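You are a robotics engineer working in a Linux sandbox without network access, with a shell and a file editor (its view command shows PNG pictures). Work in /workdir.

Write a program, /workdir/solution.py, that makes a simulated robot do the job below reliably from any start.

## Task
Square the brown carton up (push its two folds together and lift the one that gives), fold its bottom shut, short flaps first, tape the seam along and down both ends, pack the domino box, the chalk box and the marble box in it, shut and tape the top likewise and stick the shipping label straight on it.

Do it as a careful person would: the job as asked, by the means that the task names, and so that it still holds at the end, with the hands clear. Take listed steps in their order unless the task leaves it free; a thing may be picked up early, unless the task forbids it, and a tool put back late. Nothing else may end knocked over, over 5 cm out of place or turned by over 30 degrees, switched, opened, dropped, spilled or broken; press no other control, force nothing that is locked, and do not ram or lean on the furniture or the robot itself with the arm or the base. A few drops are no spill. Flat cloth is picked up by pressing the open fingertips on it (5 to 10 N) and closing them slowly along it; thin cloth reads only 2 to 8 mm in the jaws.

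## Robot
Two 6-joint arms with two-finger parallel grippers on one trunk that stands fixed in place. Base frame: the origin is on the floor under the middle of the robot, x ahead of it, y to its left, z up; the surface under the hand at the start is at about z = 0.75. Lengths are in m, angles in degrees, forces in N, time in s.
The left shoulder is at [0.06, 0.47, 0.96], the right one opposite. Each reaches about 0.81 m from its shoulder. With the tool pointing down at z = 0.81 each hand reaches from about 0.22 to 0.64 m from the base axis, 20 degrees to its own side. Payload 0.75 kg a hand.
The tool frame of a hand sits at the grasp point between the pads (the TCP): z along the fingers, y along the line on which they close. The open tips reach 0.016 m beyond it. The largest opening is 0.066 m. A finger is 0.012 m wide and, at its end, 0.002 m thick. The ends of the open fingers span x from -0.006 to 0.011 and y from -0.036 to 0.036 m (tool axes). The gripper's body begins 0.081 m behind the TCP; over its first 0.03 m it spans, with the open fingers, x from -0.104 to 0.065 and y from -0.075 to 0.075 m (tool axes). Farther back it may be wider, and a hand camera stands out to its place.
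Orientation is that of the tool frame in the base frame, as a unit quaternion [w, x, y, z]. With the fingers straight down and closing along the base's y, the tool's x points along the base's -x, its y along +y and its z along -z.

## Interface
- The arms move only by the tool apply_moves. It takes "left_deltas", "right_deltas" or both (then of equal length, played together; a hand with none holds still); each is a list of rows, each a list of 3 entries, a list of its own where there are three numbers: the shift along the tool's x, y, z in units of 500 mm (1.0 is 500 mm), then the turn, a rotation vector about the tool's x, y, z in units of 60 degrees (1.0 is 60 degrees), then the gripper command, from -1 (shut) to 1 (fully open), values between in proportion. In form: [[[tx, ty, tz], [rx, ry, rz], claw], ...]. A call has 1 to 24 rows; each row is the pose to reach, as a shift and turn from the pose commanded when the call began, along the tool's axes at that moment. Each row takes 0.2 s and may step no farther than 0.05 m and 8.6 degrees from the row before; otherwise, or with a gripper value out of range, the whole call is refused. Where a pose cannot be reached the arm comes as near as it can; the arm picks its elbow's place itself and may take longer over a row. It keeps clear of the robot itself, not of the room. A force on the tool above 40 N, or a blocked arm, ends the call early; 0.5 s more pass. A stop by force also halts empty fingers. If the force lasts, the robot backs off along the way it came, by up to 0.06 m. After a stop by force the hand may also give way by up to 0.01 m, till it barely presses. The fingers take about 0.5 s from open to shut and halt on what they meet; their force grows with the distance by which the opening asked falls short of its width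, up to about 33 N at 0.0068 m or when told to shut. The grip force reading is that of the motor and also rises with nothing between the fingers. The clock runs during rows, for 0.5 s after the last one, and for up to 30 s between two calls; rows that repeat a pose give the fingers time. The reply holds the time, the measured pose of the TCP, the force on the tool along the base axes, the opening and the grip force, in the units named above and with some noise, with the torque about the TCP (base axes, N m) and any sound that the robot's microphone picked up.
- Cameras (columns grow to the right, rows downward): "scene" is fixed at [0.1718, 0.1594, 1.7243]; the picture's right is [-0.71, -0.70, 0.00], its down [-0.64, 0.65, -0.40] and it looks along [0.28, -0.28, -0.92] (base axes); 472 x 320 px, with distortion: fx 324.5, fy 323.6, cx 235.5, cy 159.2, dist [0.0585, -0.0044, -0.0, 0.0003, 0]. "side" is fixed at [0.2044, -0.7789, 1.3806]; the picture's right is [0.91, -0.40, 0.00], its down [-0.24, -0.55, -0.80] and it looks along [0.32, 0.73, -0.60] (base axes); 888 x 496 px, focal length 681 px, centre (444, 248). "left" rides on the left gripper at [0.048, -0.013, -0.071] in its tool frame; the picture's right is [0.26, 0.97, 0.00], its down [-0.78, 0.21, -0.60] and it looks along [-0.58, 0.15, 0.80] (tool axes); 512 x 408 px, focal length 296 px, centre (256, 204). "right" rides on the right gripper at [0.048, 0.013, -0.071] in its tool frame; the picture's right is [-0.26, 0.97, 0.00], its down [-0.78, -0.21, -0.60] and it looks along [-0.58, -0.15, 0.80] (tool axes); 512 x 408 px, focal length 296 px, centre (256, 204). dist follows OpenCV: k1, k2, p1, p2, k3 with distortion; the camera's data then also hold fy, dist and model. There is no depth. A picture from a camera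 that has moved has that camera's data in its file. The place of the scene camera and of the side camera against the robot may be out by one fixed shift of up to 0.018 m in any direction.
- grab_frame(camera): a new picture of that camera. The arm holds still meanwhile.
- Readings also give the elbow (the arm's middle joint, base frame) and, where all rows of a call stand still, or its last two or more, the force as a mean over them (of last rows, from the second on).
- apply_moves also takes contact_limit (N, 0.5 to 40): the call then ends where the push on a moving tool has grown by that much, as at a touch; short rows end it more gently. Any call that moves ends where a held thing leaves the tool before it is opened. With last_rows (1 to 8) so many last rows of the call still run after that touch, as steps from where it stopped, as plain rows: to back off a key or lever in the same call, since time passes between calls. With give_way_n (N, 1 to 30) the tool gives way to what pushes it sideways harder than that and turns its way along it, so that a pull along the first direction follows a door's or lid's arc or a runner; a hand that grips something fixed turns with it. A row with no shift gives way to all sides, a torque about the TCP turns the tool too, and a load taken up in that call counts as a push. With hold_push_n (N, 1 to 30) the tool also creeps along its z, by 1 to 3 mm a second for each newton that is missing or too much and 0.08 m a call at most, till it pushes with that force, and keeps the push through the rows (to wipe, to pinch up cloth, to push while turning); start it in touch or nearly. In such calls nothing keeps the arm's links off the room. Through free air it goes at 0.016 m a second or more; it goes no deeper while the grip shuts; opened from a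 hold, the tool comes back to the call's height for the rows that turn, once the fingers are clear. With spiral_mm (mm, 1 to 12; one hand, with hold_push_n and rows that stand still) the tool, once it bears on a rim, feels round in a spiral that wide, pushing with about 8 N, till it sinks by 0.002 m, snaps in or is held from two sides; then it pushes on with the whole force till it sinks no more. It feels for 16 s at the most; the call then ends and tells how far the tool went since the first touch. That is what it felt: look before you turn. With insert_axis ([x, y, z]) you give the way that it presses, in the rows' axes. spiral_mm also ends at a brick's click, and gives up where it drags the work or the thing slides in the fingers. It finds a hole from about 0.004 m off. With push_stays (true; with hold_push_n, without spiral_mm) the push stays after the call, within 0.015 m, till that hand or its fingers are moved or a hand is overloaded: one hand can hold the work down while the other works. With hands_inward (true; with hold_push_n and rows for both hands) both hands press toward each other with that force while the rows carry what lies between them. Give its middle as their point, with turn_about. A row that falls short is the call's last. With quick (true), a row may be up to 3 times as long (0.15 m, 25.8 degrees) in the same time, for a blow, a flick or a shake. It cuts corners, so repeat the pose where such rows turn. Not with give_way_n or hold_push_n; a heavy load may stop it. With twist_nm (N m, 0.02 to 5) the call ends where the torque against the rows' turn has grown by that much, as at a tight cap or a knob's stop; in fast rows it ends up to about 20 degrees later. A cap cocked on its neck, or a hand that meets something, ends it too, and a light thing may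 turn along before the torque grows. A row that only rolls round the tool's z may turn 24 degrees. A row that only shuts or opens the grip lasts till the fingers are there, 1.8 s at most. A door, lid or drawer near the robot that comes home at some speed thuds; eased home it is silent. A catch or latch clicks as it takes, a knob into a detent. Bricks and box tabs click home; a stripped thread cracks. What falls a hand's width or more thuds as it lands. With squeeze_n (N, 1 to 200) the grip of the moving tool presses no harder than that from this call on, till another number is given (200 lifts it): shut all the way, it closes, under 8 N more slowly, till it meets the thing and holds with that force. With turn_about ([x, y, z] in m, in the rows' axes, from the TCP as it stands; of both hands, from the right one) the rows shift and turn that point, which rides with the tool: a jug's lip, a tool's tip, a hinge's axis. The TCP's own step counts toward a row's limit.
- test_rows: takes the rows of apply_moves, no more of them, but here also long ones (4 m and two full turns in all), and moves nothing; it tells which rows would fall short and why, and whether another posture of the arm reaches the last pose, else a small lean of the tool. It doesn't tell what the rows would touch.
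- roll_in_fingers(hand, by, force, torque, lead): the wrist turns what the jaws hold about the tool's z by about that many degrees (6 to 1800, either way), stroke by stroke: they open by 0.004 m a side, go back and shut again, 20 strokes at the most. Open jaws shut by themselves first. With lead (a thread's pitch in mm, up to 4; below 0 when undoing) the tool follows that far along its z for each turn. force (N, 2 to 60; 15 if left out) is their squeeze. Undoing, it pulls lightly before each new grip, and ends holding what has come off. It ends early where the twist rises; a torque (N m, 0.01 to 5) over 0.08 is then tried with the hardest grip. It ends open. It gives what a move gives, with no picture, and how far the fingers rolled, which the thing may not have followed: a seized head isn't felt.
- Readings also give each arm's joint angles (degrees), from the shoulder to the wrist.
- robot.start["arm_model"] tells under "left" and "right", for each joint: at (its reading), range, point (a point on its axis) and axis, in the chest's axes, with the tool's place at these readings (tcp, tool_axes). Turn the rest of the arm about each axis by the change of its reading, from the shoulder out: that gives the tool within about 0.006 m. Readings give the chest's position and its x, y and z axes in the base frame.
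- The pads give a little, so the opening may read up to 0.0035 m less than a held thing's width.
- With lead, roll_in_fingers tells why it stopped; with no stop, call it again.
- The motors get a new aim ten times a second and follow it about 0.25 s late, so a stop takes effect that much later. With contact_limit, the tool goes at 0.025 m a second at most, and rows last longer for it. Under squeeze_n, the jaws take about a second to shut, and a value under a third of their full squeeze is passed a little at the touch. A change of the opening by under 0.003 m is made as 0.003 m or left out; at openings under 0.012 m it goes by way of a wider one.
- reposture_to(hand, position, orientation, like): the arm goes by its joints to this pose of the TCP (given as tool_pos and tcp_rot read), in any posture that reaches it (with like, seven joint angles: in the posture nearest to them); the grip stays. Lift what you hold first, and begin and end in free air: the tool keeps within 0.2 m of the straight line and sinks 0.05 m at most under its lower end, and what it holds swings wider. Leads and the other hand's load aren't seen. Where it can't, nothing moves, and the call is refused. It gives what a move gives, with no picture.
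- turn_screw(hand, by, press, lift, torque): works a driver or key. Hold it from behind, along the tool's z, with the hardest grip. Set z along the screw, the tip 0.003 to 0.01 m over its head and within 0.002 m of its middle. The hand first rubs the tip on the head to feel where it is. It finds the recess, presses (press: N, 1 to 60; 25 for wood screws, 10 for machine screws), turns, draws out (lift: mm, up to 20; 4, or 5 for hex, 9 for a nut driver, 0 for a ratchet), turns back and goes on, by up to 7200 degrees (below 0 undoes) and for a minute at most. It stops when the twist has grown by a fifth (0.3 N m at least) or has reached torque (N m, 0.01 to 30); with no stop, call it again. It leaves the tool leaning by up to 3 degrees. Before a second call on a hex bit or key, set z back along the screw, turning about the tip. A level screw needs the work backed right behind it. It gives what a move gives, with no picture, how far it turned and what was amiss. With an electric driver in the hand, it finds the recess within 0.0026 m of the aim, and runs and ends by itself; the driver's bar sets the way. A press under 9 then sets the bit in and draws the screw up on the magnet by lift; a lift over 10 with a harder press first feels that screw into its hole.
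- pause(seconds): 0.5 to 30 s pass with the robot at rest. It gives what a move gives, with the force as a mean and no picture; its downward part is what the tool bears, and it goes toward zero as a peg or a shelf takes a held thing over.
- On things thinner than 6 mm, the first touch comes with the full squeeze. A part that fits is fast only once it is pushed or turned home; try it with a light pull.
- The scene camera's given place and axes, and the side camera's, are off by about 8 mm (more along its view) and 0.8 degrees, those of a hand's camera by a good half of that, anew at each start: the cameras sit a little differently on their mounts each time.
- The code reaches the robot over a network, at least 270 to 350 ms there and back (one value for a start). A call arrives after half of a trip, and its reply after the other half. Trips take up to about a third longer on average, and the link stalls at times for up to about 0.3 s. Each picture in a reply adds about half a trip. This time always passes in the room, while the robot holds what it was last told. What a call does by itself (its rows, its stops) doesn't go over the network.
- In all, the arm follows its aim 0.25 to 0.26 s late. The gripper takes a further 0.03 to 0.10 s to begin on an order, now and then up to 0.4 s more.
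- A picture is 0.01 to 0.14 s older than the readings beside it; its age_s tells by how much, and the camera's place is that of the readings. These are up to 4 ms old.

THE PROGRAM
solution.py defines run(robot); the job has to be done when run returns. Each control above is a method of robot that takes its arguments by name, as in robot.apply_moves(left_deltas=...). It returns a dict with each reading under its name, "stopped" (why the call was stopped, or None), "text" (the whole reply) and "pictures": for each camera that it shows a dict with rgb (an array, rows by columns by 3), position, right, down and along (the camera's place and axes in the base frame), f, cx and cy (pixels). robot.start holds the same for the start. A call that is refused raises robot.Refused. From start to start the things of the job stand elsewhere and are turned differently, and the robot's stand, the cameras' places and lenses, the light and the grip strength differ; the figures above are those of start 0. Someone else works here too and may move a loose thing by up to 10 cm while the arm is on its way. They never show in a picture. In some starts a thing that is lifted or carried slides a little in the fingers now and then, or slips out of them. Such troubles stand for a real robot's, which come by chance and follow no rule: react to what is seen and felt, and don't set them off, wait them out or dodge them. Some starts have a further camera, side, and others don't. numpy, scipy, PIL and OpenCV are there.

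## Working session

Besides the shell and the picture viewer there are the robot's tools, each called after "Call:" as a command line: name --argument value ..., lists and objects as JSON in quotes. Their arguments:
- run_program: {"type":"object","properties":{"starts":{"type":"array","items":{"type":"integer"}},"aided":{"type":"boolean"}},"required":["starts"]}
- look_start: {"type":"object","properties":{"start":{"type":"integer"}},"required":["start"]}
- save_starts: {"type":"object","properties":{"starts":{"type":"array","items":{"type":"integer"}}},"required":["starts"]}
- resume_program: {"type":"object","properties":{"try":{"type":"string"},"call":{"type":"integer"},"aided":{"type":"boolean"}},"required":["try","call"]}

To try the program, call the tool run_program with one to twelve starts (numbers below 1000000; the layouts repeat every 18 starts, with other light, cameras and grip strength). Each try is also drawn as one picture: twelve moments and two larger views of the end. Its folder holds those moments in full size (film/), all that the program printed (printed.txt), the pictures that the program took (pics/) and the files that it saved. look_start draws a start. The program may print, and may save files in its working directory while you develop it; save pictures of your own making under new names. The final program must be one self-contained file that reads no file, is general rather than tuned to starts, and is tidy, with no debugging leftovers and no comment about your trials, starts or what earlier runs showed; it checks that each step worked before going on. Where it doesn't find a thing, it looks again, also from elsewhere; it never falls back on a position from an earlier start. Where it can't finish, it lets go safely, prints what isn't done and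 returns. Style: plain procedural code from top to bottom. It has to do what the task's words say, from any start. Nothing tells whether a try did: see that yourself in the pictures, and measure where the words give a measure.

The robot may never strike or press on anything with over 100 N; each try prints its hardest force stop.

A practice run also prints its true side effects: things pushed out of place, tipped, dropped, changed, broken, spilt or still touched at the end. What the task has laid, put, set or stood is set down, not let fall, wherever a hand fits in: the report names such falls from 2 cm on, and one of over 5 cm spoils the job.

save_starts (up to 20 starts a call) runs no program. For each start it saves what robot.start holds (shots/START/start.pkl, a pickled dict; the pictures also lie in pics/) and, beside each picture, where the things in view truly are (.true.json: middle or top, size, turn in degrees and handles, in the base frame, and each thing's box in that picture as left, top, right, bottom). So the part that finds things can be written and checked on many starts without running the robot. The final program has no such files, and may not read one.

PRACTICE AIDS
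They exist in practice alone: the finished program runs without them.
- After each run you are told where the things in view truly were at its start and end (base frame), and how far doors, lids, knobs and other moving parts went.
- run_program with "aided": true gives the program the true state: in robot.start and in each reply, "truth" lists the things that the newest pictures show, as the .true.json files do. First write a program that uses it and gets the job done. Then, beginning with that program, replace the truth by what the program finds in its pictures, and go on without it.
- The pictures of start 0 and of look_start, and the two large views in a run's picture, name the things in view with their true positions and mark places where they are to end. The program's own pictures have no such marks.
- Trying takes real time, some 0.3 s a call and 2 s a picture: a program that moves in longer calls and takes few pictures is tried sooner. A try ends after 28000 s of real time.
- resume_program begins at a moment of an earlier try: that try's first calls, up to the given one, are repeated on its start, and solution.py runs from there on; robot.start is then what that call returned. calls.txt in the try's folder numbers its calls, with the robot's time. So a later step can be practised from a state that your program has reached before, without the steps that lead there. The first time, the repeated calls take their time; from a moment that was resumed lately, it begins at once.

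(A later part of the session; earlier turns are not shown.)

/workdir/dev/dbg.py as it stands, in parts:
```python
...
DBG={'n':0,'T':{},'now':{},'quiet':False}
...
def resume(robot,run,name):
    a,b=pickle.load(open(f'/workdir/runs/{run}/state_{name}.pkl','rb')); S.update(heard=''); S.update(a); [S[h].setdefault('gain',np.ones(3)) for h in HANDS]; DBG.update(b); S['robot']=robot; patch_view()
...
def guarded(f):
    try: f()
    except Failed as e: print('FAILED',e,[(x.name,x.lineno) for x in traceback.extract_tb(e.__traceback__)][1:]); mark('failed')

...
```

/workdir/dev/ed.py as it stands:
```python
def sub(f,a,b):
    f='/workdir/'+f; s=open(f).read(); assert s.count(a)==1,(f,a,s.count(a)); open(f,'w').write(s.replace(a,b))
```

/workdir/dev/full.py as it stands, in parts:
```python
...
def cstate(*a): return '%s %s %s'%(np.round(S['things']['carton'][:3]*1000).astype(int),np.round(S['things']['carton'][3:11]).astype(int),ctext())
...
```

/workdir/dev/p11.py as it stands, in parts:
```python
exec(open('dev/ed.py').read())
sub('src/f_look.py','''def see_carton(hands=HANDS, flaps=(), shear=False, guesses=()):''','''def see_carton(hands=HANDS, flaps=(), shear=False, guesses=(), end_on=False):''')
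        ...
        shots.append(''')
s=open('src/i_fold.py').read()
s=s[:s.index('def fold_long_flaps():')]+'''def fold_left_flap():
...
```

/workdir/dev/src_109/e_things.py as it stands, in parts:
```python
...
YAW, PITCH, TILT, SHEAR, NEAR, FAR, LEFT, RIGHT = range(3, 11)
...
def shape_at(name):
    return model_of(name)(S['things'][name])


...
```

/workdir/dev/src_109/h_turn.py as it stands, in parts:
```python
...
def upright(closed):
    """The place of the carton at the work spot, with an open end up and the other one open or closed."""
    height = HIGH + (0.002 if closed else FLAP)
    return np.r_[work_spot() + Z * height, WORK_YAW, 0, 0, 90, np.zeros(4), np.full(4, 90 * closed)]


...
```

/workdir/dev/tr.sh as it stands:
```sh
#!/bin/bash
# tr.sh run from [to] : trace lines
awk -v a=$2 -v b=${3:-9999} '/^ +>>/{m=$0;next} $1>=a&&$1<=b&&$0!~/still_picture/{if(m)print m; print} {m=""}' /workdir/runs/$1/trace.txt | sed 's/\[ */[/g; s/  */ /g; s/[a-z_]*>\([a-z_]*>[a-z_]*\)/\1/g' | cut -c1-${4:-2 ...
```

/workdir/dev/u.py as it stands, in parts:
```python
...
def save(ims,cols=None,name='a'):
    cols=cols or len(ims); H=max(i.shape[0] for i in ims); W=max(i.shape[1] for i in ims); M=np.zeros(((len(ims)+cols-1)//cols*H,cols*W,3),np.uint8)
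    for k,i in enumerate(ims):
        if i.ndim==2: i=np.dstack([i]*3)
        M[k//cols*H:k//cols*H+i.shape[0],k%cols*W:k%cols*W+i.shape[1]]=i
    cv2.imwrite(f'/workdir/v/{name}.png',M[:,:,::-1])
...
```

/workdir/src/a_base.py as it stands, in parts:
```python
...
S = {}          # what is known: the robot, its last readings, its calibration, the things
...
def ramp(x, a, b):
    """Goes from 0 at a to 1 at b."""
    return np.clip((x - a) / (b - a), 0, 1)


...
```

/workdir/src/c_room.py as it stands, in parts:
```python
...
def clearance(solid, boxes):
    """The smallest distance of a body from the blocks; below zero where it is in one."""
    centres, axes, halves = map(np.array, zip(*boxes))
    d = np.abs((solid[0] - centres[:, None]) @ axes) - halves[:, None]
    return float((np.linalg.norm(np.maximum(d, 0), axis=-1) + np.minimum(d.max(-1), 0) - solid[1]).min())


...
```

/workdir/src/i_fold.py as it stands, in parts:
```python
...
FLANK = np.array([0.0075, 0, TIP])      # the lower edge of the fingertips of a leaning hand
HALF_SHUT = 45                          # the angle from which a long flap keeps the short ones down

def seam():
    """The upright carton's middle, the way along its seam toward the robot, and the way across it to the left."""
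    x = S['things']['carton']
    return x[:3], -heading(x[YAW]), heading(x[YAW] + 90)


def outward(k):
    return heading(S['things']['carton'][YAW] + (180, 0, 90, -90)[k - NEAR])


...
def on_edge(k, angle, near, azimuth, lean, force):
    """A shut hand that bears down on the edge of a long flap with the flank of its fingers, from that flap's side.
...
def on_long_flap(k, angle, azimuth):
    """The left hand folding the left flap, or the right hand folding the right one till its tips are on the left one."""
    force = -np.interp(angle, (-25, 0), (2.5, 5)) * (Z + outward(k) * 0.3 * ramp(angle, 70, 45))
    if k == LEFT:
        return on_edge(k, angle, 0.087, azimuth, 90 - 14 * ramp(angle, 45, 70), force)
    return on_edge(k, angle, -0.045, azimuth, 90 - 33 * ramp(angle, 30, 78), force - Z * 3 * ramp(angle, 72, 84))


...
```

```bash
cd /workdir; bash dev/tr.sh 110_start64 141; ls runs/110_start64/film | head -20
```

```text
142 t=320 part>fold_left_flapfold_long_flap>approach>travel L [351 -65 1064] e[0 -1 1] F[2 0 3] g0.0 | C[400 -161 876] y-22.3 up[0 -90 0] th91 lbo=100 rbo=101
143 t=321 part>fold_left_flapfold_long_flap>set_on L [352 -64 1033] e[1 0 2] F[1 -2 2] g0.0 | C[400 -161 876] y-22.3 up[0 -90 0] th91 lbo=100 rbo=100
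144 t=323 part>fold_left_flapfold_long_flap>set_on L [353 -64 1025] e[2 0 2] F[2 -2 2] g0.0 | C[400 -161 876] y-22.3 up[0 -90 0] th91 lbo=100 rbo=100
145 t=324 part>fold_left_flapfold_long_flap>set_on L [352 -64 1020] e[1 1 -3] F[2 -2 7] g0.0 | C[399 -161 876] y-22.3 up[0 -90 0] th91 lbo=99 rbo=100
146 t=328 part>fold_left_flapfold_long_flap>sweep L [333 -112 1002] e[2 1 0] F[-3 6 8] g0.0 | C[400 -163 876] y-21.9 up[0 -90 0] th90 fbo=41 lbo=99 rbo=100
147 t=330 part>fold_left_flap R [398 -160 950] e[1 0 2] F[1 2 -3] g66.1 | C[399 -163 876] y-22.2 up[0 -90 0] th90 fbo=42 lbo=86 rbo=86
148 t=332 part>fold_left_flap R [408 -172 998] e[-1 -1 0] F[-1 0 -4] g66.1 | C[399 -163 876] y-22.2 up[0 -90 0] th90 fbo=42 lbo=86 rbo=87
149 t=333 part>fold_left_flap R [429 -197 1057] e[-2 -1 -1] F[-8 -3 -3] g66.1 | C[399 -163 876] y-22.2 up[0 -90 0] th90 fbo=42 lbo=86 rbo=87
150 t=336 part>fold_left_flap>sweep L [322 -139 969] e[1 -1 15] F[-3 6 16] g0.0 | C[398 -167 876] y-22.5 up[0 -90 0] th90 bat=5 fbo=71 ft=-3 lbo=88 rbo=89
00_313s.png
01_313s.png
02_313s.png
03_330s.png
04_330s.png
05_330s.png
06_330s.png
07_330s.png
08_330s.png
09_336s.png
10_336s.png
11_336s.png
```

View /workdir/runs/110_start64/film.png

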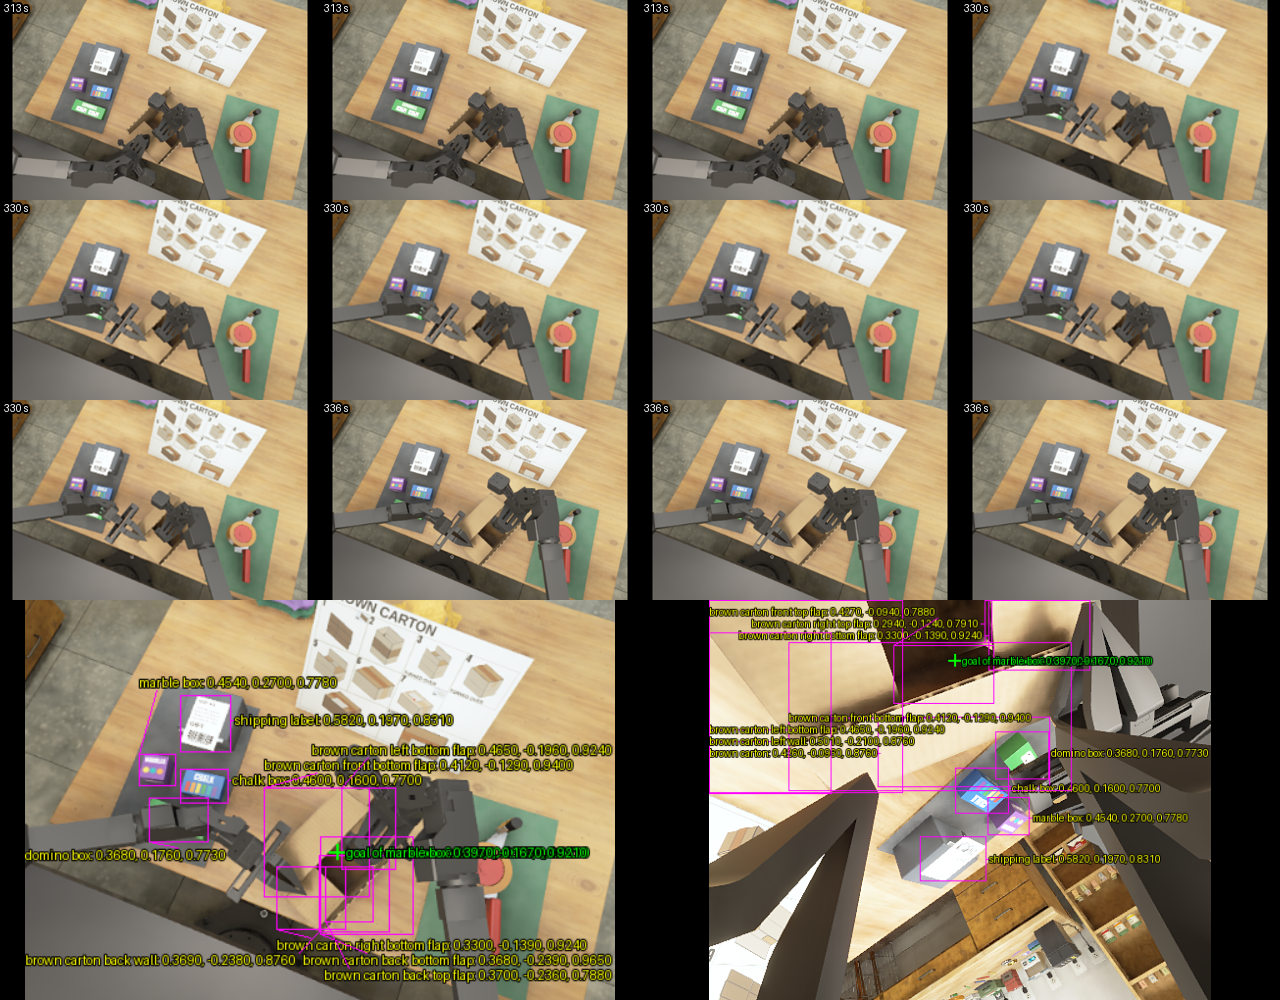

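```bash
cd /workdir; cat dev/u.py | head -30; cat > dev/q46.py <<'EOF'
exec(open('/workdir/dev/u.py').read())
S['table']=.75; S['things']={'stand':np.array([.7,-.15,.75,0])}
S['things']['carton']=upright(False)
x=S['things']['carton']
cam=np.array([[a,b,c] for a in np.linspace(.02,.068,9) for b in np.linspace(-.03,.03,13) for c in np.linspace(-.092,-.068,5)])
hou=np.array([[a,b,c] for a in np.linspace(-.017,.017,5) for b in np.linspace(-.075,.075,31) for c in np.linspace(-.097,-.078,3)])
m,t,w=seam()
for az in (45,33,20,8,0):
    out=[]
    for a in (30,45,60,70,78,86,90):
        x[NEAR]=x[FAR]=90; x[LEFT]=a
        p,R=on_long_flap(LEFT,a,az)[:2]
        out.append('%d:%4.0f/%3.0f'%(a,1000*clearance((p+cam@R.T,0),shape_at('carton')[1]),1000*clearance((p+hou@R.T,0),shape_at('carton')[1])))
    c=(p+np.array([[.068,-.03,-.068],[.068,.03,-.068]])@R.T-m)@np.array([t,w,Z]).T
    print(az,*out,np.round(c*1000).tolist())
for az in (0,-15,15):
    out=[]
    for a in (30,45,60,70,78,84):
        x[NEAR]=x[FAR]=x[LEFT]=90; x[RIGHT]=a
        p,R=on_long_flap(RIGHT,a,az)[:2]
        out.append('%d:%4.0f/%3.0f'%(a,1000*clearance((p+cam@R.T,0),shape_at('carton')[1]),1000*clearance((p+hou@R.T,0),shape_at('carton')[1])))
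    print('R',az,*out)
EOF
python dev/q46.py
```

```text
import os,sys
for f in sorted(os.listdir('/workdir/src')):
    if f.endswith('.py') and f[0]!='z': exec(open('/workdir/src/'+f).read())
import pickle,glob
np.set_printoptions(precision=4, suppress=True, linewidth=170)
def A(*v): return np.array(v,float)
def shots_of(run): return [pickle.load(open(f,'rb')) for f in sorted(glob.glob(f'/workdir/runs/{run}/shot_*.pkl'))]
def state(run,name):
    a,b=pickle.load(open(f'/workdir/runs/{run}/state_{name}.pkl','rb')); S.update(a); return b
def rect(s,O,a,b,na,nb,res):
    i,j=np.meshgrid(np.arange(na),np.arange(nb)); m=project(s,O+i[...,None]*res*a+j[...,None]*res*b).astype(np.float32)
    return cv2.remap(s['rgb'],m[...,0],m[...,1],cv2.INTER_CUBIC)
def save(ims,cols=None,name='a'):
    cols=cols or len(ims); H=max(i.shape[0] for i in ims); W=max(i.shape[1] for i in ims); M=np.zeros(((len(ims)+cols-1)//cols*H,cols*W,3),np.uint8)
    for k,i in enumerate(ims):
        if i.ndim==2: i=np.dstack([i]*3)
        M[k//cols*H:k//cols*H+i.shape[0],k%cols*W:k%cols*W+i.shape[1]]=i
    cv2.imwrite(f'/workdir/v/{name}.png',M[:,:,::-1])
import json
def layout(k):
    T={}
    for f in sorted(glob.glob(f'/workdir/shots/{k}/pics/*.true.json')):
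        for t in json.load(open(f))['things']: T.setdefault(t['name'],t)
    return T
def draw(shot,shapes,others=(),scale=1.0,mask=True):
    im=shot['rgb'].copy()
    if mask: im[free_view(shot)==0]//=2
    im=cv2.resize(im,None,fx=scale,fy=scale,interpolation=cv2.INTER_CUBIC)
    for sh,col in zip(shapes,[(255,0,255),(0,255,255),(255,255,0),(0,0,255)]*5):
        for a,b in (project(shot,sh[0][in_sight(shot,sh,others)])+.5)*scale-.5:
45 30:  23/ 52 45:   8/ 45 60:   6/ 42 70:   5/ 39 78:   2/ 30 86:  -0/ 20 90:  -1/ 15 [[160.0, 32.0, 15.0], [118.0, 75.0, 15.0]]
33 30:  22/ 53 45:   5/ 45 60:   2/ 41 70:  -0/ 37 78:  -1/ 29 86:  -2/ 20 90:  -2/ 15 [[152.0, 47.0, 15.0], [102.0, 79.0, 15.0]]
20 30:  22/ 56 45:   4/ 45 60:   1/ 40 70:  -1/ 37 78:  -2/ 28 86:  -2/ 20 90:  -2/ 15 [[140.0, 60.0, 15.0], [84.0, 81.0, 15.0]]
8 30:  25/ 59 45:   6/ 47 60:   1/ 41 70:  -2/ 37 78:  -2/ 29 86:  -2/ 20 90:  -2/ 15 [[127.0, 70.0, 15.0], [67.0, 78.0, 15.0]]
0 30:  27/ 61 45:   9/ 49 60:   3/ 43 70:   0/ 38 78:  -1/ 29 86:  -2/ 20 90:  -2/ 15 [[117.0, 75.0, 15.0], [57.0, 75.0, 15.0]]
R 0 30:  27/ 61 45:  21/ 58 60:  15/ 54 70:  12/ 51 78:   9/ 49 84:   4/ 43
R -15 30:  18/ 47 45:  13/ 47 60:   9/ 46 70:   6/ 46 78:   4/ 46 84:  -1/ 42
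R 15 30:  18/ 42 45:  13/ 42 60:   9/ 43 70:   6/ 44 78:   4/ 45 84:  -1/ 41
```

```bash
cd /workdir; python -c "
from PIL import Image
im=Image.open('runs/110_start64/film/11_336s.png'); print(im.size)
w,h=im.size
im.crop((int(w*.25),int(h*.45),int(w*.75),h)).resize((int(w*.5*4),int(h*.55*4)),Image.LANCZOS).save('v/a.png')"
```

```text
(640, 400)
```

View /workdir/v/a.png

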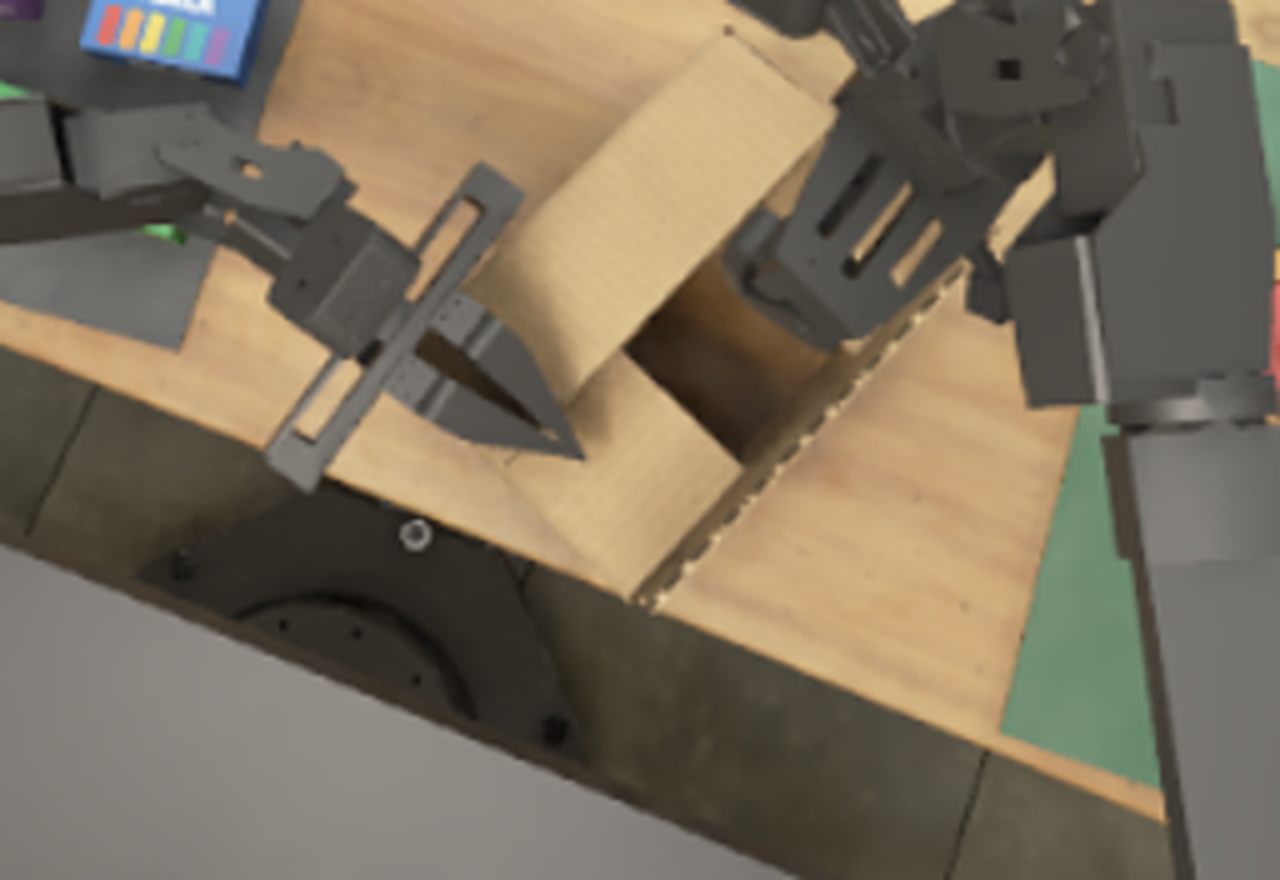

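```bash
cd /workdir; cat > /tmp/ed1.py <<'EOF'
exec(open('dev/ed.py').read())
sub('src/i_fold.py','90 - 14 * ramp(angle, 45, 70), force)','90 - 30 * ramp(angle, 36, 76), force)')
sub('src/i_fold.py','HALF_SHUT = 45 ','HALF_SHUT = 43 ')
EOF
python /tmp/ed1.py; python dev/q46.py | head -5; bash dev/mk.sh e75.py
```

```text
45 30:  23/ 52 45:  16/ 50 60:  15/ 50 70:  14/ 49 78:  13/ 46 86:   8/ 38 90:   5/ 34 [[165.0, 38.0, 37.0], [123.0, 80.0, 37.0]]
33 30:  22/ 53 45:  13/ 50 60:  11/ 49 70:   9/ 48 78:   6/ 46 86:   1/ 38 90:  -1/ 34 [[156.0, 53.0, 37.0], [106.0, 86.0, 37.0]]
20 30:  22/ 56 45:  13/ 51 60:   9/ 49 70:   7/ 48 78:   3/ 45 86:  -1/ 38 90:  -1/ 34 [[143.0, 67.0, 37.0], [86.0, 88.0, 37.0]]
8 30:  25/ 59 45:  14/ 53 60:  10/ 51 70:   8/ 49 78:   4/ 46 86:  -1/ 38 90:  -1/ 34 [[128.0, 77.0, 37.0], [69.0, 86.0, 37.0]]
0 30:  27/ 61 45:  17/ 55 60:  12/ 52 70:   9/ 50 78:   6/ 46 86:   0/ 38 90:  -1/ 34 [[117.0, 82.0, 37.0], [57.0, 82.0, 37.0]]
```

Call:
resume_program --try "107_start64" --call 141 --aided true

```text
start 64: the program ran to its end; ended at 384 s after 31 calls; force stops 0; side effects: parcel back bottom is still touched; parcel front bottom is still touched; picture: runs/111_start64/film.png
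truly, at the start (base frame, m): brown carton middle [0.448, -0.08, 0.752], turned -108.0 degrees; domino box middle [0.368, 0.176, 0.773], turned -87.0 degrees; brown carton inside top [0.406, -0.067, 0.828], turned -108.0 degrees; chalk box middle [0.46, 0.16, 0.77], turned -80.0 degrees; marble box middle [0.454, 0.27, 0.778], turned -76.0 degrees; shipping label middle [0.582, 0.197, 0.831], turned -84.0 degrees; brown carton front bottom flap middle [0.364, -0.053, 0.752], turned to 0.0 degrees (shut 90.0, open 0.0); brown carton left bottom flap middle [0.378, -0.021, 0.758], turned to 0.0 degrees (shut 90.0, open 0.0); brown carton back bottom flap middle [0.319, -0.196, 0.761], turned to 0.0 degrees (shut 90.0, open 0.0); brown carton right bottom flap middle [0.312, -0.231, 0.754], turned to -0.0 degrees (shut 90.0, open 0.0); black packing board middle [0.479, 0.222, 0.753], turned -84.0 degrees; brown carton left wall middle [0.459, -0.047, 0.758], turned to 2.0 degrees (shut 90.0, open 0.0); brown carton back wall middle [0.403, -0.223, 0.761], turned to 178.0 degrees (shut 90.0, open 0.0); brown carton right wall middle [0.393, -0.257, 0.754], turned to 2.0 degrees (shut 90.0, open 0.0); label feeder middle [0.607, 0.2, 0.793], turned -84.0 degrees; brown carton left top flap middle [0.54, -0.072, 0.758], turned to 0.0 degrees (shut 90.0, open 0.0)
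truly, at the end (base frame, m): brown carton middle [0.428, -0.09, 0.876], turned 156.0 degrees; domino box middle [0.368, 0.176, 0.773], turned -87.0 degrees; brown carton inside top [0.397, -0.16, 0.921], turned 156.0 degrees; chalk box middle [0.46, 0.16, 0.77], turned -80.0 degrees; marble box middle [0.454, 0.27, 0.778], turned -76.0 degrees; shipping label middle [0.582, 0.197, 0.831], turned -84.0 degrees; brown carton right bottom flap middle [0.331, -0.13, 0.923], turned to 90.0 degrees (shut 90.0, open 0.0); brown carton left bottom flap middle [0.466, -0.191, 0.923], turned to 90.0 degrees (shut 90.0, open 0.0); brown carton right wall middle [0.296, -0.116, 0.876], turned to 90.9 degrees (shut 90.0, open 0.0); brown carton front bottom flap middle [0.413, -0.125, 0.927], turned to 90.3 degrees (shut 90.0, open 0.0); brown carton back bottom flap middle [0.384, -0.196, 0.927], turned to 90.3 degrees (shut 90.0, open 0.0); brown carton back wall middle [0.369, -0.231, 0.876], turned to 89.1 degrees (shut 90.0, open 0.0); brown carton left wall middle [0.501, -0.206, 0.876], turned to 90.9 degrees (shut 90.0, open 0.0); brown carton right top flap middle [0.296, -0.116, 0.791], turned to -0.1 degrees (shut 90.0, open 0.0); brown carton back top flap middle [0.37, -0.23, 0.788], turned to 2.6 degrees (shut 90.0, open 0.0); brown carton left top flap middle [0.501, -0.206, 0.792], turned to 0.0 degrees (shut 90.0, open 0.0)
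truly, parts that move: brown carton front bottom flap turns from 90 (shut) to 0 (open) degrees: 0 at the start, 0 to 90.3 on the way, 90.3 at the end; brown carton left bottom flap turns from 90 (shut) to 0 (open) degrees: 0 at the start, 0 to 100.6 on the way, 90 at the end; brown carton back bottom flap turns from 90 (shut) to 0 (open) degrees: 0 at the start, -1.5 to 90.3 on the way, 90.3 at the end; brown carton right bottom flap turns from 90 (shut) to 0 (open) degrees: -0 at the start, -0 to 101.3 on the way, 90 at the end; brown carton left wall turns from 90 (shut) to 0 (open) degrees: 2 at the start, 2 to 91 on the way, 90.9 at the end; brown carton back wall turns from 90 (shut) to 0 (open) degrees: 178 at the start, 89 to 178 on the way, 89.1 at the end; brown carton right wall turns from 90 (shut) to 0 (open) degrees: 2 at the start, 2 to 91 on the way, 90.9 at the end; brown carton left top flap turns from 90 (shut) to 0 (open) degrees: 0 at the start, 0 to 0 on the way, 0 at the end
```

```bash
cd /workdir; bash dev/tr.sh 111_start64 141 170
```

```text
142 t=320 part>fold_left_flapfold_long_flap>approach>travel L [351 -64 1065] e[0 0 2] F[2 0 3] g0.0 | C[400 -161 876] y-22.3 up[0 -90 0] th91 lbo=100 rbo=101
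143 t=321 part>fold_left_flapfold_long_flap>set_on L [352 -65 1033] e[1 0 2] F[1 -2 2] g0.0 | C[400 -161 876] y-22.3 up[0 -90 0] th91 lbo=100 rbo=100
144 t=323 part>fold_left_flapfold_long_flap>set_on L [352 -64 1025] e[1 0 2] F[2 -2 2] g0.0 | C[400 -161 876] y-22.3 up[0 -90 0] th91 lbo=100 rbo=100
145 t=324 part>fold_left_flapfold_long_flap>set_on L [351 -64 1020] e[1 0 -3] F[2 -2 7] g0.0 | C[400 -161 876] y-22.3 up[0 -90 0] th91 lbo=99 rbo=100
146 t=327 part>fold_left_flapfold_long_flap>sweep L [333 -112 1003] e[2 1 -1] F[-1 4 5] g0.0 | C[400 -162 876] y-22.1 up[0 -90 0] th90 fbo=40 lbo=99 rbo=100
147 t=329 part>fold_left_flap R [397 -160 950] e[1 0 2] F[1 2 -3] g66.1 | C[399 -163 876] y-22.2 up[0 -90 0] th90 fbo=40 lbo=85 rbo=86
148 t=331 part>fold_left_flap R [407 -172 999] e[-1 0 0] F[0 0 -4] g66.1 | C[399 -163 876] y-22.2 up[0 -90 0] th90 fbo=40 lbo=85 rbo=86
149 t=332 part>fold_left_flap R [428 -196 1057] e[-2 0 -1] F[-8 -3 -3] g66.1 | C[399 -163 876] y-22.2 up[0 -90 0] th90 fbo=40 lbo=85 rbo=86
150 t=336 part>fold_left_flap>sweep L [319 -140 945] e[-1 1 -5] F[3 -3 7] g0.0 | C[398 -162 876] y-23.7 up[0 -90 0] th91 fbo=87 lbo=89 rbo=90
151 t=339 part>gfold_right_flap>pressapproach>travel R [475 -156 995] e[0 0 -1] F[-11 -8 -4] g0.0 | C[398 -162 876] y-23.7 up[0 -90 0] th91 fbo=87 lbo=90 rbo=91
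152 t=340 part>gfold_right_flap>press>set_on R [475 -156 962] e[-1 0 3] F[12 9 2] g0.0 | C[398 -162 876] y-23.7 up[0 -90 0] th91 fbo=87 lbo=90 rbo=91
153 t=342 part>gfold_right_flap>press>set_on R [475 -156 956] e[-1 0 5] F[3 4 3] g0.0 | C[398 -162 876] y-23.7 up[0 -90 0] th91 fbo=87 lbo=90 rbo=92
154 t=343 part>gfold_right_flap>press>set_on R [474 -157 948] e[-2 -1 -3] F[3 2 20] g0.0 | C[398 -162 876] y-23.8 up[0 -90 0] th91 fbo=90 lbo=90 rbo=93
155 t=346 part>gfold_right_flap>lift_off L [319 -141 996] e[-1 0 1] F[-1 2 -4] g0.0 | C[398 -162 876] y-23.8 up[0 -90 0] th91 fbo=90 lbo=90 rbo=90
156 t=348 part>gfold_right_flap>pressapproach>travel L [371 -112 997] e[-1 1 0] F[-8 10 -2] g0.0 | C[398 -162 876] y-23.8 up[0 -90 0] th91 fbo=90 lbo=90 rbo=90
157 t=350 part>gfold_right_flap>press>set_on L [372 -113 961] e[-1 0 1] F[2 -2 3] g0.0 | C[398 -163 876] y-23.7 up[0 -90 0] th91 fbo=90 lbo=90 rbo=90
158 t=351 part>gfold_right_flap>press>set_on L [371 -114 953] e[-1 -1 1] F[3 -2 2] g0.0 | C[398 -163 876] y-23.7 up[0 -90 0] th91 fbo=90 lbo=90 rbo=90
159 t=352 part>gfold_right_flap>press>set_on L [370 -111 950] e[-3 2 -2] F[5 -8 14] g0.0 | C[398 -163 876] y-23.8 up[0 -90 0] th91 fbo=90 lbo=90 rbo=90
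160 t=355 part>gfold_right_flap>lift_off R [476 -156 996] e[0 0 0] F[-11 -8 -3] g0.0 | C[398 -163 876] y-23.7 up[0 -90 0] th91 fbo=90 lbo=90 rbo=90
161 t=361 part>gfold_right_flap>fold_long_flapapproach>travel R [422 -236 1073] e[4 11 10] F[6 1 -2] g0.0 | C[398 -163 876] y-23.7 up[0 -90 0] th91 fbo=90 lbo=90 rbo=90
162 t=362 part>gfold_right_flap>fold_long_flapapproach>travel R [419 -246 1064] e[1 1 1] F[7 1 -2] g0.0 | C[398 -163 876] y-23.7 up[0 -90 0] th91 fbo=90 lbo=90 rbo=90
163 t=363 part>gfold_right_flap>fold_long_flap>set_on R [420 -248 1034] e[2 -1 3] F[2 0 3] g0.0 | C[398 -163 876] y-23.7 up[0 -90 0] th91 fbo=90 lbo=90 rbo=90
164 t=365 part>gfold_right_flap>fold_long_flap>set_on R [418 -248 1025] e[0 -1 2] F[2 1 3] g0.0 | C[398 -163 876] y-23.7 up[0 -90 0] th91 fbo=90 lbo=90 rbo=90
165 t=366 part>gfold_right_flap>fold_long_flap>set_on R [418 -248 1020] e[0 -1 -3] F[1 -1 7] g0.0 | C[398 -163 876] y-23.7 up[0 -90 0] th91 fbo=90 lbo=90 rbo=90
166 t=371 part>gfold_right_flap>fold_long_flap>sweep R [448 -174 949] e[0 -2 -4] F[1 -1 8] g0.0 | C[396 -167 876] y-23.8 up[0 -90 0] th91 babo=82 fbo=90 lbo=90 rbo=90
167 t=374 part>gfold_right_flap>lift_off L [371 -112 998] e[-1 1 1] F[-1 2 -4] g0.0 | C[396 -167 876] y-23.7 up[0 -90 0] th91 babo=82 bat=7 fbo=90 lbo=90 rbo=90
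168 t=377 part>gfold_right_flap>hold_seampress>approach>travel L [334 -129 999] e[-1 2 1] F[-3 8 -2] g60.0 | C[396 -166 876] y-23.7 up[0 -90 0] th91 babo=82 bat=7 fbo=90 lbo=90 rbo=90
169 t=378 part>gfold_right_flap>hold_seampress>set_on L [334 -130 959] e[-1 1 -2] F[2 -4 2] g60.0 | C[396 -166 876] y-23.8 up[0 -90 0] th91 babo=82 fbo=90 lbo=90 rbo=90
170 t=380 part>gfold_right_flap>hold_seampress>set_on L [334 -131 956] e[-1 -1 4] F[1 -7 6] g60.0 | C[397 -164 876] y-23.8 up[0 -90 0] th91 babo=82 fbo=90 lbo=90 rbo=90
```

```bash
cd /workdir; cat > /tmp/ed1.py <<'EOF'
exec(open('dev/ed.py').read())
sub('src/i_fold.py','''    if k == LEFT:
        return on_edge(k, angle, 0.087, azimuth, 90 - 30 * ramp(angle, 36, 76), force)
    return on_edge(k, angle, -0.045, azimuth, 90 - 33 * ramp(angle, 30, 78), force - Z * 3 * ramp(angle, 72, 84))
''','''    lean = 90 - 33 * ramp(angle, 30, 78)
    if k == LEFT:
        return on_edge(k, angle, 0.087, azimuth, lean, force)
    return on_edge(k, angle, -0.045, azimuth, lean, force - Z * 3 * ramp(angle, 72, 84))
''')
EOF
python /tmp/ed1.py
cat dev/full.py > dev/e76.py; cat >> dev/e76.py <<'EOF'
_olf=on_long_flap; _fsf=fold_short_flaps; CNT=[0]
def on_long_flap(k,angle,azimuth):
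    if CNT[0]==1 and k==LEFT:
        force = -np.interp(angle, (-25, 0), (2.5, 5)) * (Z + outward(k) * 0.3 * ramp(angle, 70, 45))
        return on_edge(k, angle, 0.087, azimuth, 90 - 14 * ramp(angle, 45, 70), force)
    return _olf(k,angle,azimuth)
def fold_short_flaps():
    CNT[0]+=1
    if CNT[0]>1: print('again',cstate()); _fsf()
def run(robot):
    resume(robot,'107_start64','fold_short_flaps1'); DBG['quiet']=True
    guarded(shut_flaps)
EOF
bash dev/mk.sh e76.py
```

```text
(no output)
```

Call:
resume_program --try "107_start64" --call 141 --aided true

```text
start 64: the program ran to its end; ended at 453 s after 61 calls; force stops 0; side effects: parcel back bottom is still touched; parcel front bottom is still touched; picture: runs/112_start64/film.png
truly, at the start (base frame, m): brown carton middle [0.448, -0.08, 0.752], turned -108.0 degrees; domino box middle [0.368, 0.176, 0.773], turned -87.0 degrees; brown carton inside top [0.406, -0.067, 0.828], turned -108.0 degrees; chalk box middle [0.46, 0.16, 0.77], turned -80.0 degrees; marble box middle [0.454, 0.27, 0.778], turned -76.0 degrees; shipping label middle [0.582, 0.197, 0.831], turned -84.0 degrees; brown carton front bottom flap middle [0.364, -0.053, 0.752], turned to 0.0 degrees (shut 90.0, open 0.0); brown carton left bottom flap middle [0.378, -0.021, 0.758], turned to 0.0 degrees (shut 90.0, open 0.0); brown carton back bottom flap middle [0.319, -0.196, 0.761], turned to 0.0 degrees (shut 90.0, open 0.0); brown carton right bottom flap middle [0.312, -0.231, 0.754], turned to -0.0 degrees (shut 90.0, open 0.0); black packing board middle [0.479, 0.222, 0.753], turned -84.0 degrees; brown carton left wall middle [0.459, -0.047, 0.758], turned to 2.0 degrees (shut 90.0, open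 0.0); brown carton back wall middle [0.403, -0.223, 0.761], turned to 178.0 degrees (shut 90.0, open 0.0); brown carton right wall middle [0.393, -0.257, 0.754], turned to 2.0 degrees (shut 90.0, open 0.0); label feeder middle [0.607, 0.2, 0.793], turned -84.0 degrees; brown carton left top flap middle [0.54, -0.072, 0.758], turned to 0.0 degrees (shut 90.0, open 0.0)
truly, at the end (base frame, m): brown carton middle [0.444, -0.108, 0.876], turned 150.0 degrees; domino box middle [0.368, 0.176, 0.773], turned -87.0 degrees; brown carton inside top [0.406, -0.174, 0.921], turned 150.0 degrees; chalk box middle [0.46, 0.16, 0.77], turned -80.0 degrees; marble box middle [0.454, 0.27, 0.778], turned -76.0 degrees; shipping label middle [0.582, 0.197, 0.831], turned -84.0 degrees; brown carton right bottom flap middle [0.346, -0.138, 0.923], turned to 90.0 degrees (shut 90.0, open 0.0); brown carton right wall middle [0.312, -0.121, 0.876], turned to 92.3 degrees (shut 90.0, open 0.0); brown carton front bottom flap middle [0.425, -0.141, 0.927], turned to 90.3 degrees (shut 90.0, open 0.0); brown carton left bottom flap middle [0.472, -0.214, 0.923], turned to 90.0 degrees (shut 90.0, open 0.0); brown carton back bottom flap middle [0.393, -0.211, 0.927], turned to 90.3 degrees (shut 90.0, open 0.0); brown carton back wall middle [0.374, -0.244, 0.876], turned to 87.7 degrees (shut 90.0, open 0.0); brown carton left wall middle [0.506, -0.232, 0.876], turned to 92.3 degrees (shut 90.0, open 0.0); brown carton right top flap middle [0.312, -0.12, 0.791], turned to -0.1 degrees (shut 90.0, open 0.0); brown carton back top flap middle [0.374, -0.244, 0.788], turned to 0.7 degrees (shut 90.0, open 0.0); brown carton front top flap middle [0.444, -0.109, 0.788], turned to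 2.3 degrees (shut 90.0, open 0.0)
truly, parts that move: brown carton front bottom flap turns from 90 (shut) to 0 (open) degrees: 0 at the start, 0 to 90.3 on the way, 90.3 at the end; brown carton left bottom flap turns from 90 (shut) to 0 (open) degrees: 0 at the start, 0 to 106.8 on the way, 90 at the end; brown carton back bottom flap turns from 90 (shut) to 0 (open) degrees: 0 at the start, -6.8 to 90.3 on the way, 90.3 at the end; brown carton right bottom flap turns from 90 (shut) to 0 (open) degrees: -0 at the start, -0 to 112 on the way, 90 at the end; brown carton left wall turns from 90 (shut) to 0 (open) degrees: 2 at the start, 2 to 92.4 on the way, 92.3 at the end; brown carton back wall turns from 90 (shut) to 0 (open) degrees: 178 at the start, 87.6 to 178 on the way, 87.7 at the end; brown carton right wall turns from 90 (shut) to 0 (open) degrees: 2 at the start, 2 to 92.4 on the way, 92.3 at the end; brown carton left top flap turns from 90 (shut) to 0 (open) degrees: 0 at the start, 0 to 0 on the way, 0 at the end
again [ 396 -177  881] [-20   0   0  90  -3  62  35   0] C[ 393 -177  876] y-20.1 up[  0 -90   0] th90 fbo=35 lbo=85 rbo=86
```

```bash
cd /workdir; bash dev/tr.sh 112_start64 150 200 | grep -v 'look>' | cut -c1-200
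```

```text
150 t=336 shut_flaps>fold_flapsfold_left_flap>sweep L [321 -139 970] e[1 -1 16] F[-6 8 17] g0.0 | C[397 -167 876] y-22.9 up[0 -90 0] th91 bat=5 fbo=70 ft=-3 lbo=88 rbo=89
151 t=338 shut_flaps>lift_off L [320 -138 1023] e[-1 0 0] F[-1 1 -3] g0.0 | C[393 -177 876] y-20.1 up[0 -90 0] th90 fbo=35 lbo=85 rbo=86
152 t=341 shut_flaps>lift_off R [430 -197 1071] e[-1 -1 1] F[-8 -4 -4] g66.1 | C[393 -177 876] y-20.1 up[0 -90 0] th90 fbo=35 lbo=85 rbo=86
162 t=367 shut_flaps>fold_flapsfold_short_flaps>gfold_short_flaps>approach>travel R [492 -198 1042] e[-1 -1 0] F[-10 -5 -5] g66.1 | C[393 -177 876] y-20.1 up[0 -90 0] th90 fbo=35 lbo=85 rbo=86
163 t=369 shut_flaps>fold_flapsfold_short_flaps>gfold_short_flaps>approach>travel L [249 -106 1047] e[0 -1 1] F[0 -3 3] g35.7 | C[393 -177 876] y-20.1 up[0 -90 0] th90 fbo=35 lbo=85 rbo=86
164 t=371 shut_flaps>fold_flapsfold_short_flaps>g>fold_short_flaps L [281 -117 1006] e[0 1 0] F[-2 11 -2] g35.7 R [494 -197 1003] e[1 -1 0] F[7 4 2] g66.1 | C[393 -177 876] y-20.1 up[0 -90 0] th90 fbo
165 t=377 shut_flaps>fold_flapsfold_short_flaps>gfold_short_flaps>sweep L [332 -134 951] e[3 -1 11] F[5 -15 4] g12.2 R [428 -174 952] e[-2 0 6] F[-3 -1 2] g65.8 | C[398 -168 876] y-24.0 up[0 -90 0] th
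166 t=378 shut_flaps>fold_flapsfold_short_flaps>gfold_short_flaps>sweep L [329 -134 949] e[0 -1 9] F[5 -15 4] g12.5 R [428 -174 945] e[-2 0 -1] F[0 2 6] g65.8 | C[397 -167 876] y-24.6 up[0 -90 0] th90
167 t=380 shut_flaps>fold_flapsfold_short_flaps>gfold_short_flaps>shift L [328 -134 946] e[-1 -1 6] F[2 -7 13] g12.5 | C[397 -166 876] y-25.4 up[0 -90 0] th90 fbo=42 ft=6 lbo=102 rbo=90
168 t=381 shut_flaps>fold_flapsfold_short_flaps>gfold_short_flaps>shift L [328 -134 945] e[-1 0 5] F[1 0 14] g12.8 | C[398 -165 876] y-25.4 up[0 -90 0] th90 fbo=43 ft=6 lbo=103 rbo=92
169 t=383 shut_flaps>fold_flapsfold_short_flaps>gfold_short_flaps>shift L [328 -133 943] e[-1 1 3] F[-1 6 15] g12.8 | C[398 -163 876] y-25.6 up[0 -90 0] th90 babo=-3 fbo=44 ft=8 lbo=104 rbo=94
170 t=385 shut_flaps>fold_flapsfold_short_flaps>g>fold_short_flaps R [411 -170 938] e[3 -5 0] F[10 3 2] g66.1 | C[395 -161 878] y-26.6 up[1 -89 0] th90 babo=-7 fbo=49 ft=9 lbo=107 rbo=104
171 t=387 shut_flaps>fold_flapsfold_short_flaps>g>fold_short_flaps R [390 -164 920] e[-1 -1 -1] F[9 5 2] g65.8 | C[392 -167 876] y-30.5 up[0 -90 0] th92 babo=-4 fbo=36 lbo=106 rbo=112
172 t=389 shut_flaps>fold_flapsfold_short_flaps>gfold_short_flaps>shift L [262 -108 1030] e[-1 1 0] F[2 -8 0] g11.6 | C[390 -165 876] y-31.5 up[0 -90 0] th92 babo=-3 fbo=36 lbo=105 rbo=101
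173 t=393 shut_flaps>fold_flapsfold_left_flap>fold_long_flapapproach>travel L [325 -119 1049] e[-1 1 1] F[1 -3 2] g0.0 | C[390 -166 876] y-31.5 up[0 -90 0] th92 babo=-3 fbo=36 lbo=105 rbo=100
174 t=394 shut_flaps>fold_flapsfold_left_flap>fold_long_flap>set_on L [326 -120 1017] e[0 0 1] F[1 -2 2] g0.0 | C[390 -166 876] y-31.5 up[0 -90 0] th92 babo=-3 fbo=36 lbo=105 rbo=100
175 t=396 shut_flaps>fold_flapsfold_left_flap>fold_long_flap>set_on L [325 -120 1009] e[0 0 1] F[2 -3 2] g0.0 | C[390 -166 876] y-31.5 up[0 -90 0] th92 babo=-3 fbo=36 lbo=105 rbo=100
176 t=397 shut_flaps>fold_flapsfold_left_flap>fold_long_flap>set_on L [324 -120 1005] e[-2 0 -3] F[0 -2 6] g0.0 | C[390 -166 876] y-31.5 up[0 -90 0] th92 babo=-3 fbo=40 lbo=105 rbo=100
177 t=399 shut_flaps>fold_flapsfold_left_flap>fold_long_flap>sweep L [321 -128 996] e[-1 1 -5] F[-5 9 6] g0.0 | C[391 -167 876] y-30.6 up[0 -90 0] th91 babo=-4 fbo=47 lbo=105 rbo=100
178 t=400 shut_flaps>fold_flaps>fold_left_flap R [387 -169 940] e[-3 4 -6] F[1 4 -8] g65.8 | C[393 -171 879] y-30.9 up[1 -89 0] th91 babo=-5 fbo=46 lbo=94 rbo=88
179 t=402 shut_flaps>fold_flaps>fold_left_flap R [401 -185 996] e[-1 -1 0] F[1 0 -5] g66.1 | C[401 -171 885] y-28.8 up[5 -85 0] th91 fbo=50 lbo=86 rbo=88
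180 t=404 shut_flaps>fold_flaps>fold_left_flap R [424 -208 1055] e[-1 -1 -1] F[-8 -4 -3] g66.1 | C[401 -171 884] y-28.8 up[5 -85 0] th91 fbo=50 lbo=86 rbo=88
181 t=407 shut_flaps>fold_flapsfold_left_flap>sweep L [315 -155 946] e[2 2 -1] F[4 -4 8] g0.0 | C[405 -174 881] y-29.4 up[3 -87 0] th91 fbo=82 lbo=89 rbo=89
182 t=410 shut_flaps>fold_flapsg>fold_right_flappress>approach>travel R [467 -167 993] e[-1 0 -1] F[-10 -6 -4] g0.0 | C[405 -175 881] y-30.1 up[2 -88 0] th92 fbo=82 lbo=89 rbo=91
183 t=412 shut_flaps>fold_flapsg>fold_right_flappress>set_on R [469 -167 959] e[0 0 2] F[2 2 4] g0.0 | C[406 -176 879] y-29.9 up[1 -89 0] th92 fbo=82 lbo=89 rbo=92
184 t=413 shut_flaps>fold_flapsg>fold_right_flappress>set_on R [469 -168 951] e[1 -1 2] F[5 1 10] g0.0 | C[409 -177 876] y-29.8 up[0 -90 0] th92 fbo=86 lbo=89 rbo=92
185 t=414 shut_flaps>fold_flapsg>fold_right_flappress>set_on R [469 -168 948] e[1 -2 -1] F[9 4 24] g0.0 | C[409 -177 876] y-29.8 up[0 -90 0] th92 fbo=90 lbo=90 rbo=92
186 t=417 shut_flaps>fold_flapsg>fold_right_flap>lift_off L [312 -157 993] e[-1 0 1] F[0 1 -5] g0.0 | C[409 -177 876] y-29.9 up[0 -90 0] th92 fbo=90 lbo=90 rbo=91
187 t=419 shut_flaps>fold_flapsg>fold_right_flappress>approach>travel L [362 -123 989] e[-2 3 -6] F[-6 10 -2] g0.0 | C[408 -177 876] y-29.8 up[0 -90 0] th92 fbo=90 lbo=90 rbo=90
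188 t=421 shut_flaps>fold_flapsg>fold_right_flappress>set_on L [364 -127 961] e[0 -1 2] F[2 -2 3] g0.0 | C[408 -177 876] y-29.8 up[0 -90 0] th92 fbo=90 lbo=90 rbo=90
189 t=422 shut_flaps>fold_flapsg>fold_right_flappress>set_on L [364 -127 952] e[0 -1 1] F[2 -2 2] g0.0 | C[408 -177 876] y-29.8 up[0 -90 0] th92 fbo=90 lbo=90 rbo=90
190 t=423 shut_flaps>fold_flapsg>fold_right_flappress>set_on L [363 -125 950] e[-1 1 0] F[5 -7 16] g0.0 | C[408 -177 876] y-29.8 up[0 -90 0] th92 fbo=90 lbo=90 rbo=90
191 t=426 shut_flaps>fold_flapsg>fold_right_flap>lift_off R [467 -164 988] e[-2 2 -6] F[-8 -5 -3] g0.0 | C[408 -178 876] y-29.8 up[0 -90 0] th92 bat=2 fbo=90 lbo=90 rbo=90
192 t=432 shut_flaps>fold_flapsg>fold_right_flapfold_long_flap>approach>travel R [413 -261 1061] e[0 1 0] F[7 -1 -2] g0.0 | C[408 -178 876] y-29.8 up[0 -90 0] th92 bat=2 fbo=90 lbo=90 rbo=90
193 t=433 shut_flaps>fold_flapsg>fold_right_flapfold_long_flap>set_on R [414 -262 1032] e[1 0 3] F[2 0 3] g0.0 | C[408 -178 876] y-29.8 up[0 -90 0] th92 bat=2 fbo=90 lbo=90 rbo=90
194 t=434 shut_flaps>fold_flapsg>fold_right_flapfold_long_flap>set_on R [413 -262 1022] e[0 0 1] F[1 1 3] g0.0 | C[408 -178 876] y-29.8 up[0 -90 0] th92 bat=2 fbo=90 lbo=90 rbo=90
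195 t=436 shut_flaps>fold_flapsg>fold_right_flapfold_long_flap>set_on R [413 -262 1020] e[0 0 -1] F[-1 -1 8] g0.0 | C[408 -178 876] y-29.8 up[0 -90 0] th92 bat=2 fbo=90 lbo=90 rbo=90
196 t=441 shut_flaps>fold_flapsg>fold_right_flapfold_long_flap>sweep R [443 -184 949] e[1 -2 -2] F[0 -2 10] g0.0 | C[404 -184 876] y-29.8 up[0 -90 0] th92 babo=82 fbo=90 ft=-5 lbo=90 rbo=90
197 t=444 shut_flaps>fold_flapsg>fold_right_flap>lift_off L [364 -125 997] e[0 1 2] F[-1 2 -4] g0.0 | C[405 -184 876] y-29.8 up[0 -90 0] th92 babo=82 bat=7 fbo=90 ft=-4 lbo=90 rbo=90
198 t=446 shut_flaps>fold_flapsg>fold_right_flaphold_seam>pressapproach>travel L [329 -144 995] e[1 1 0] F[-4 13 -3] g60.0 | C[405 -183 876] y-29.8 up[0 -90 0] th92 babo=82 bat=7 fbo=90 ft=-4 lbo=90 r
199 t=448 shut_flaps>fold_flapsg>fold_right_flaphold_seam>press>set_on L [329 -145 960] e[1 0 1] F[1 -3 3] g60.0 | C[405 -183 876] y-29.8 up[0 -90 0] th92 babo=82 fbo=90 ft=-4 lbo=90 rbo=90
200 t=449 shut_flaps>fold_flapsg>fold_right_flaphold_seam>press>set_on L [328 -147 955] e[0 -1 4] F[1 -6 7] g60.0 | C[406 -182 876] y-29.8 up[0 -90 0] th92 babo=82 fbo=90 ft=-2 lbo=90 rbo=90
```

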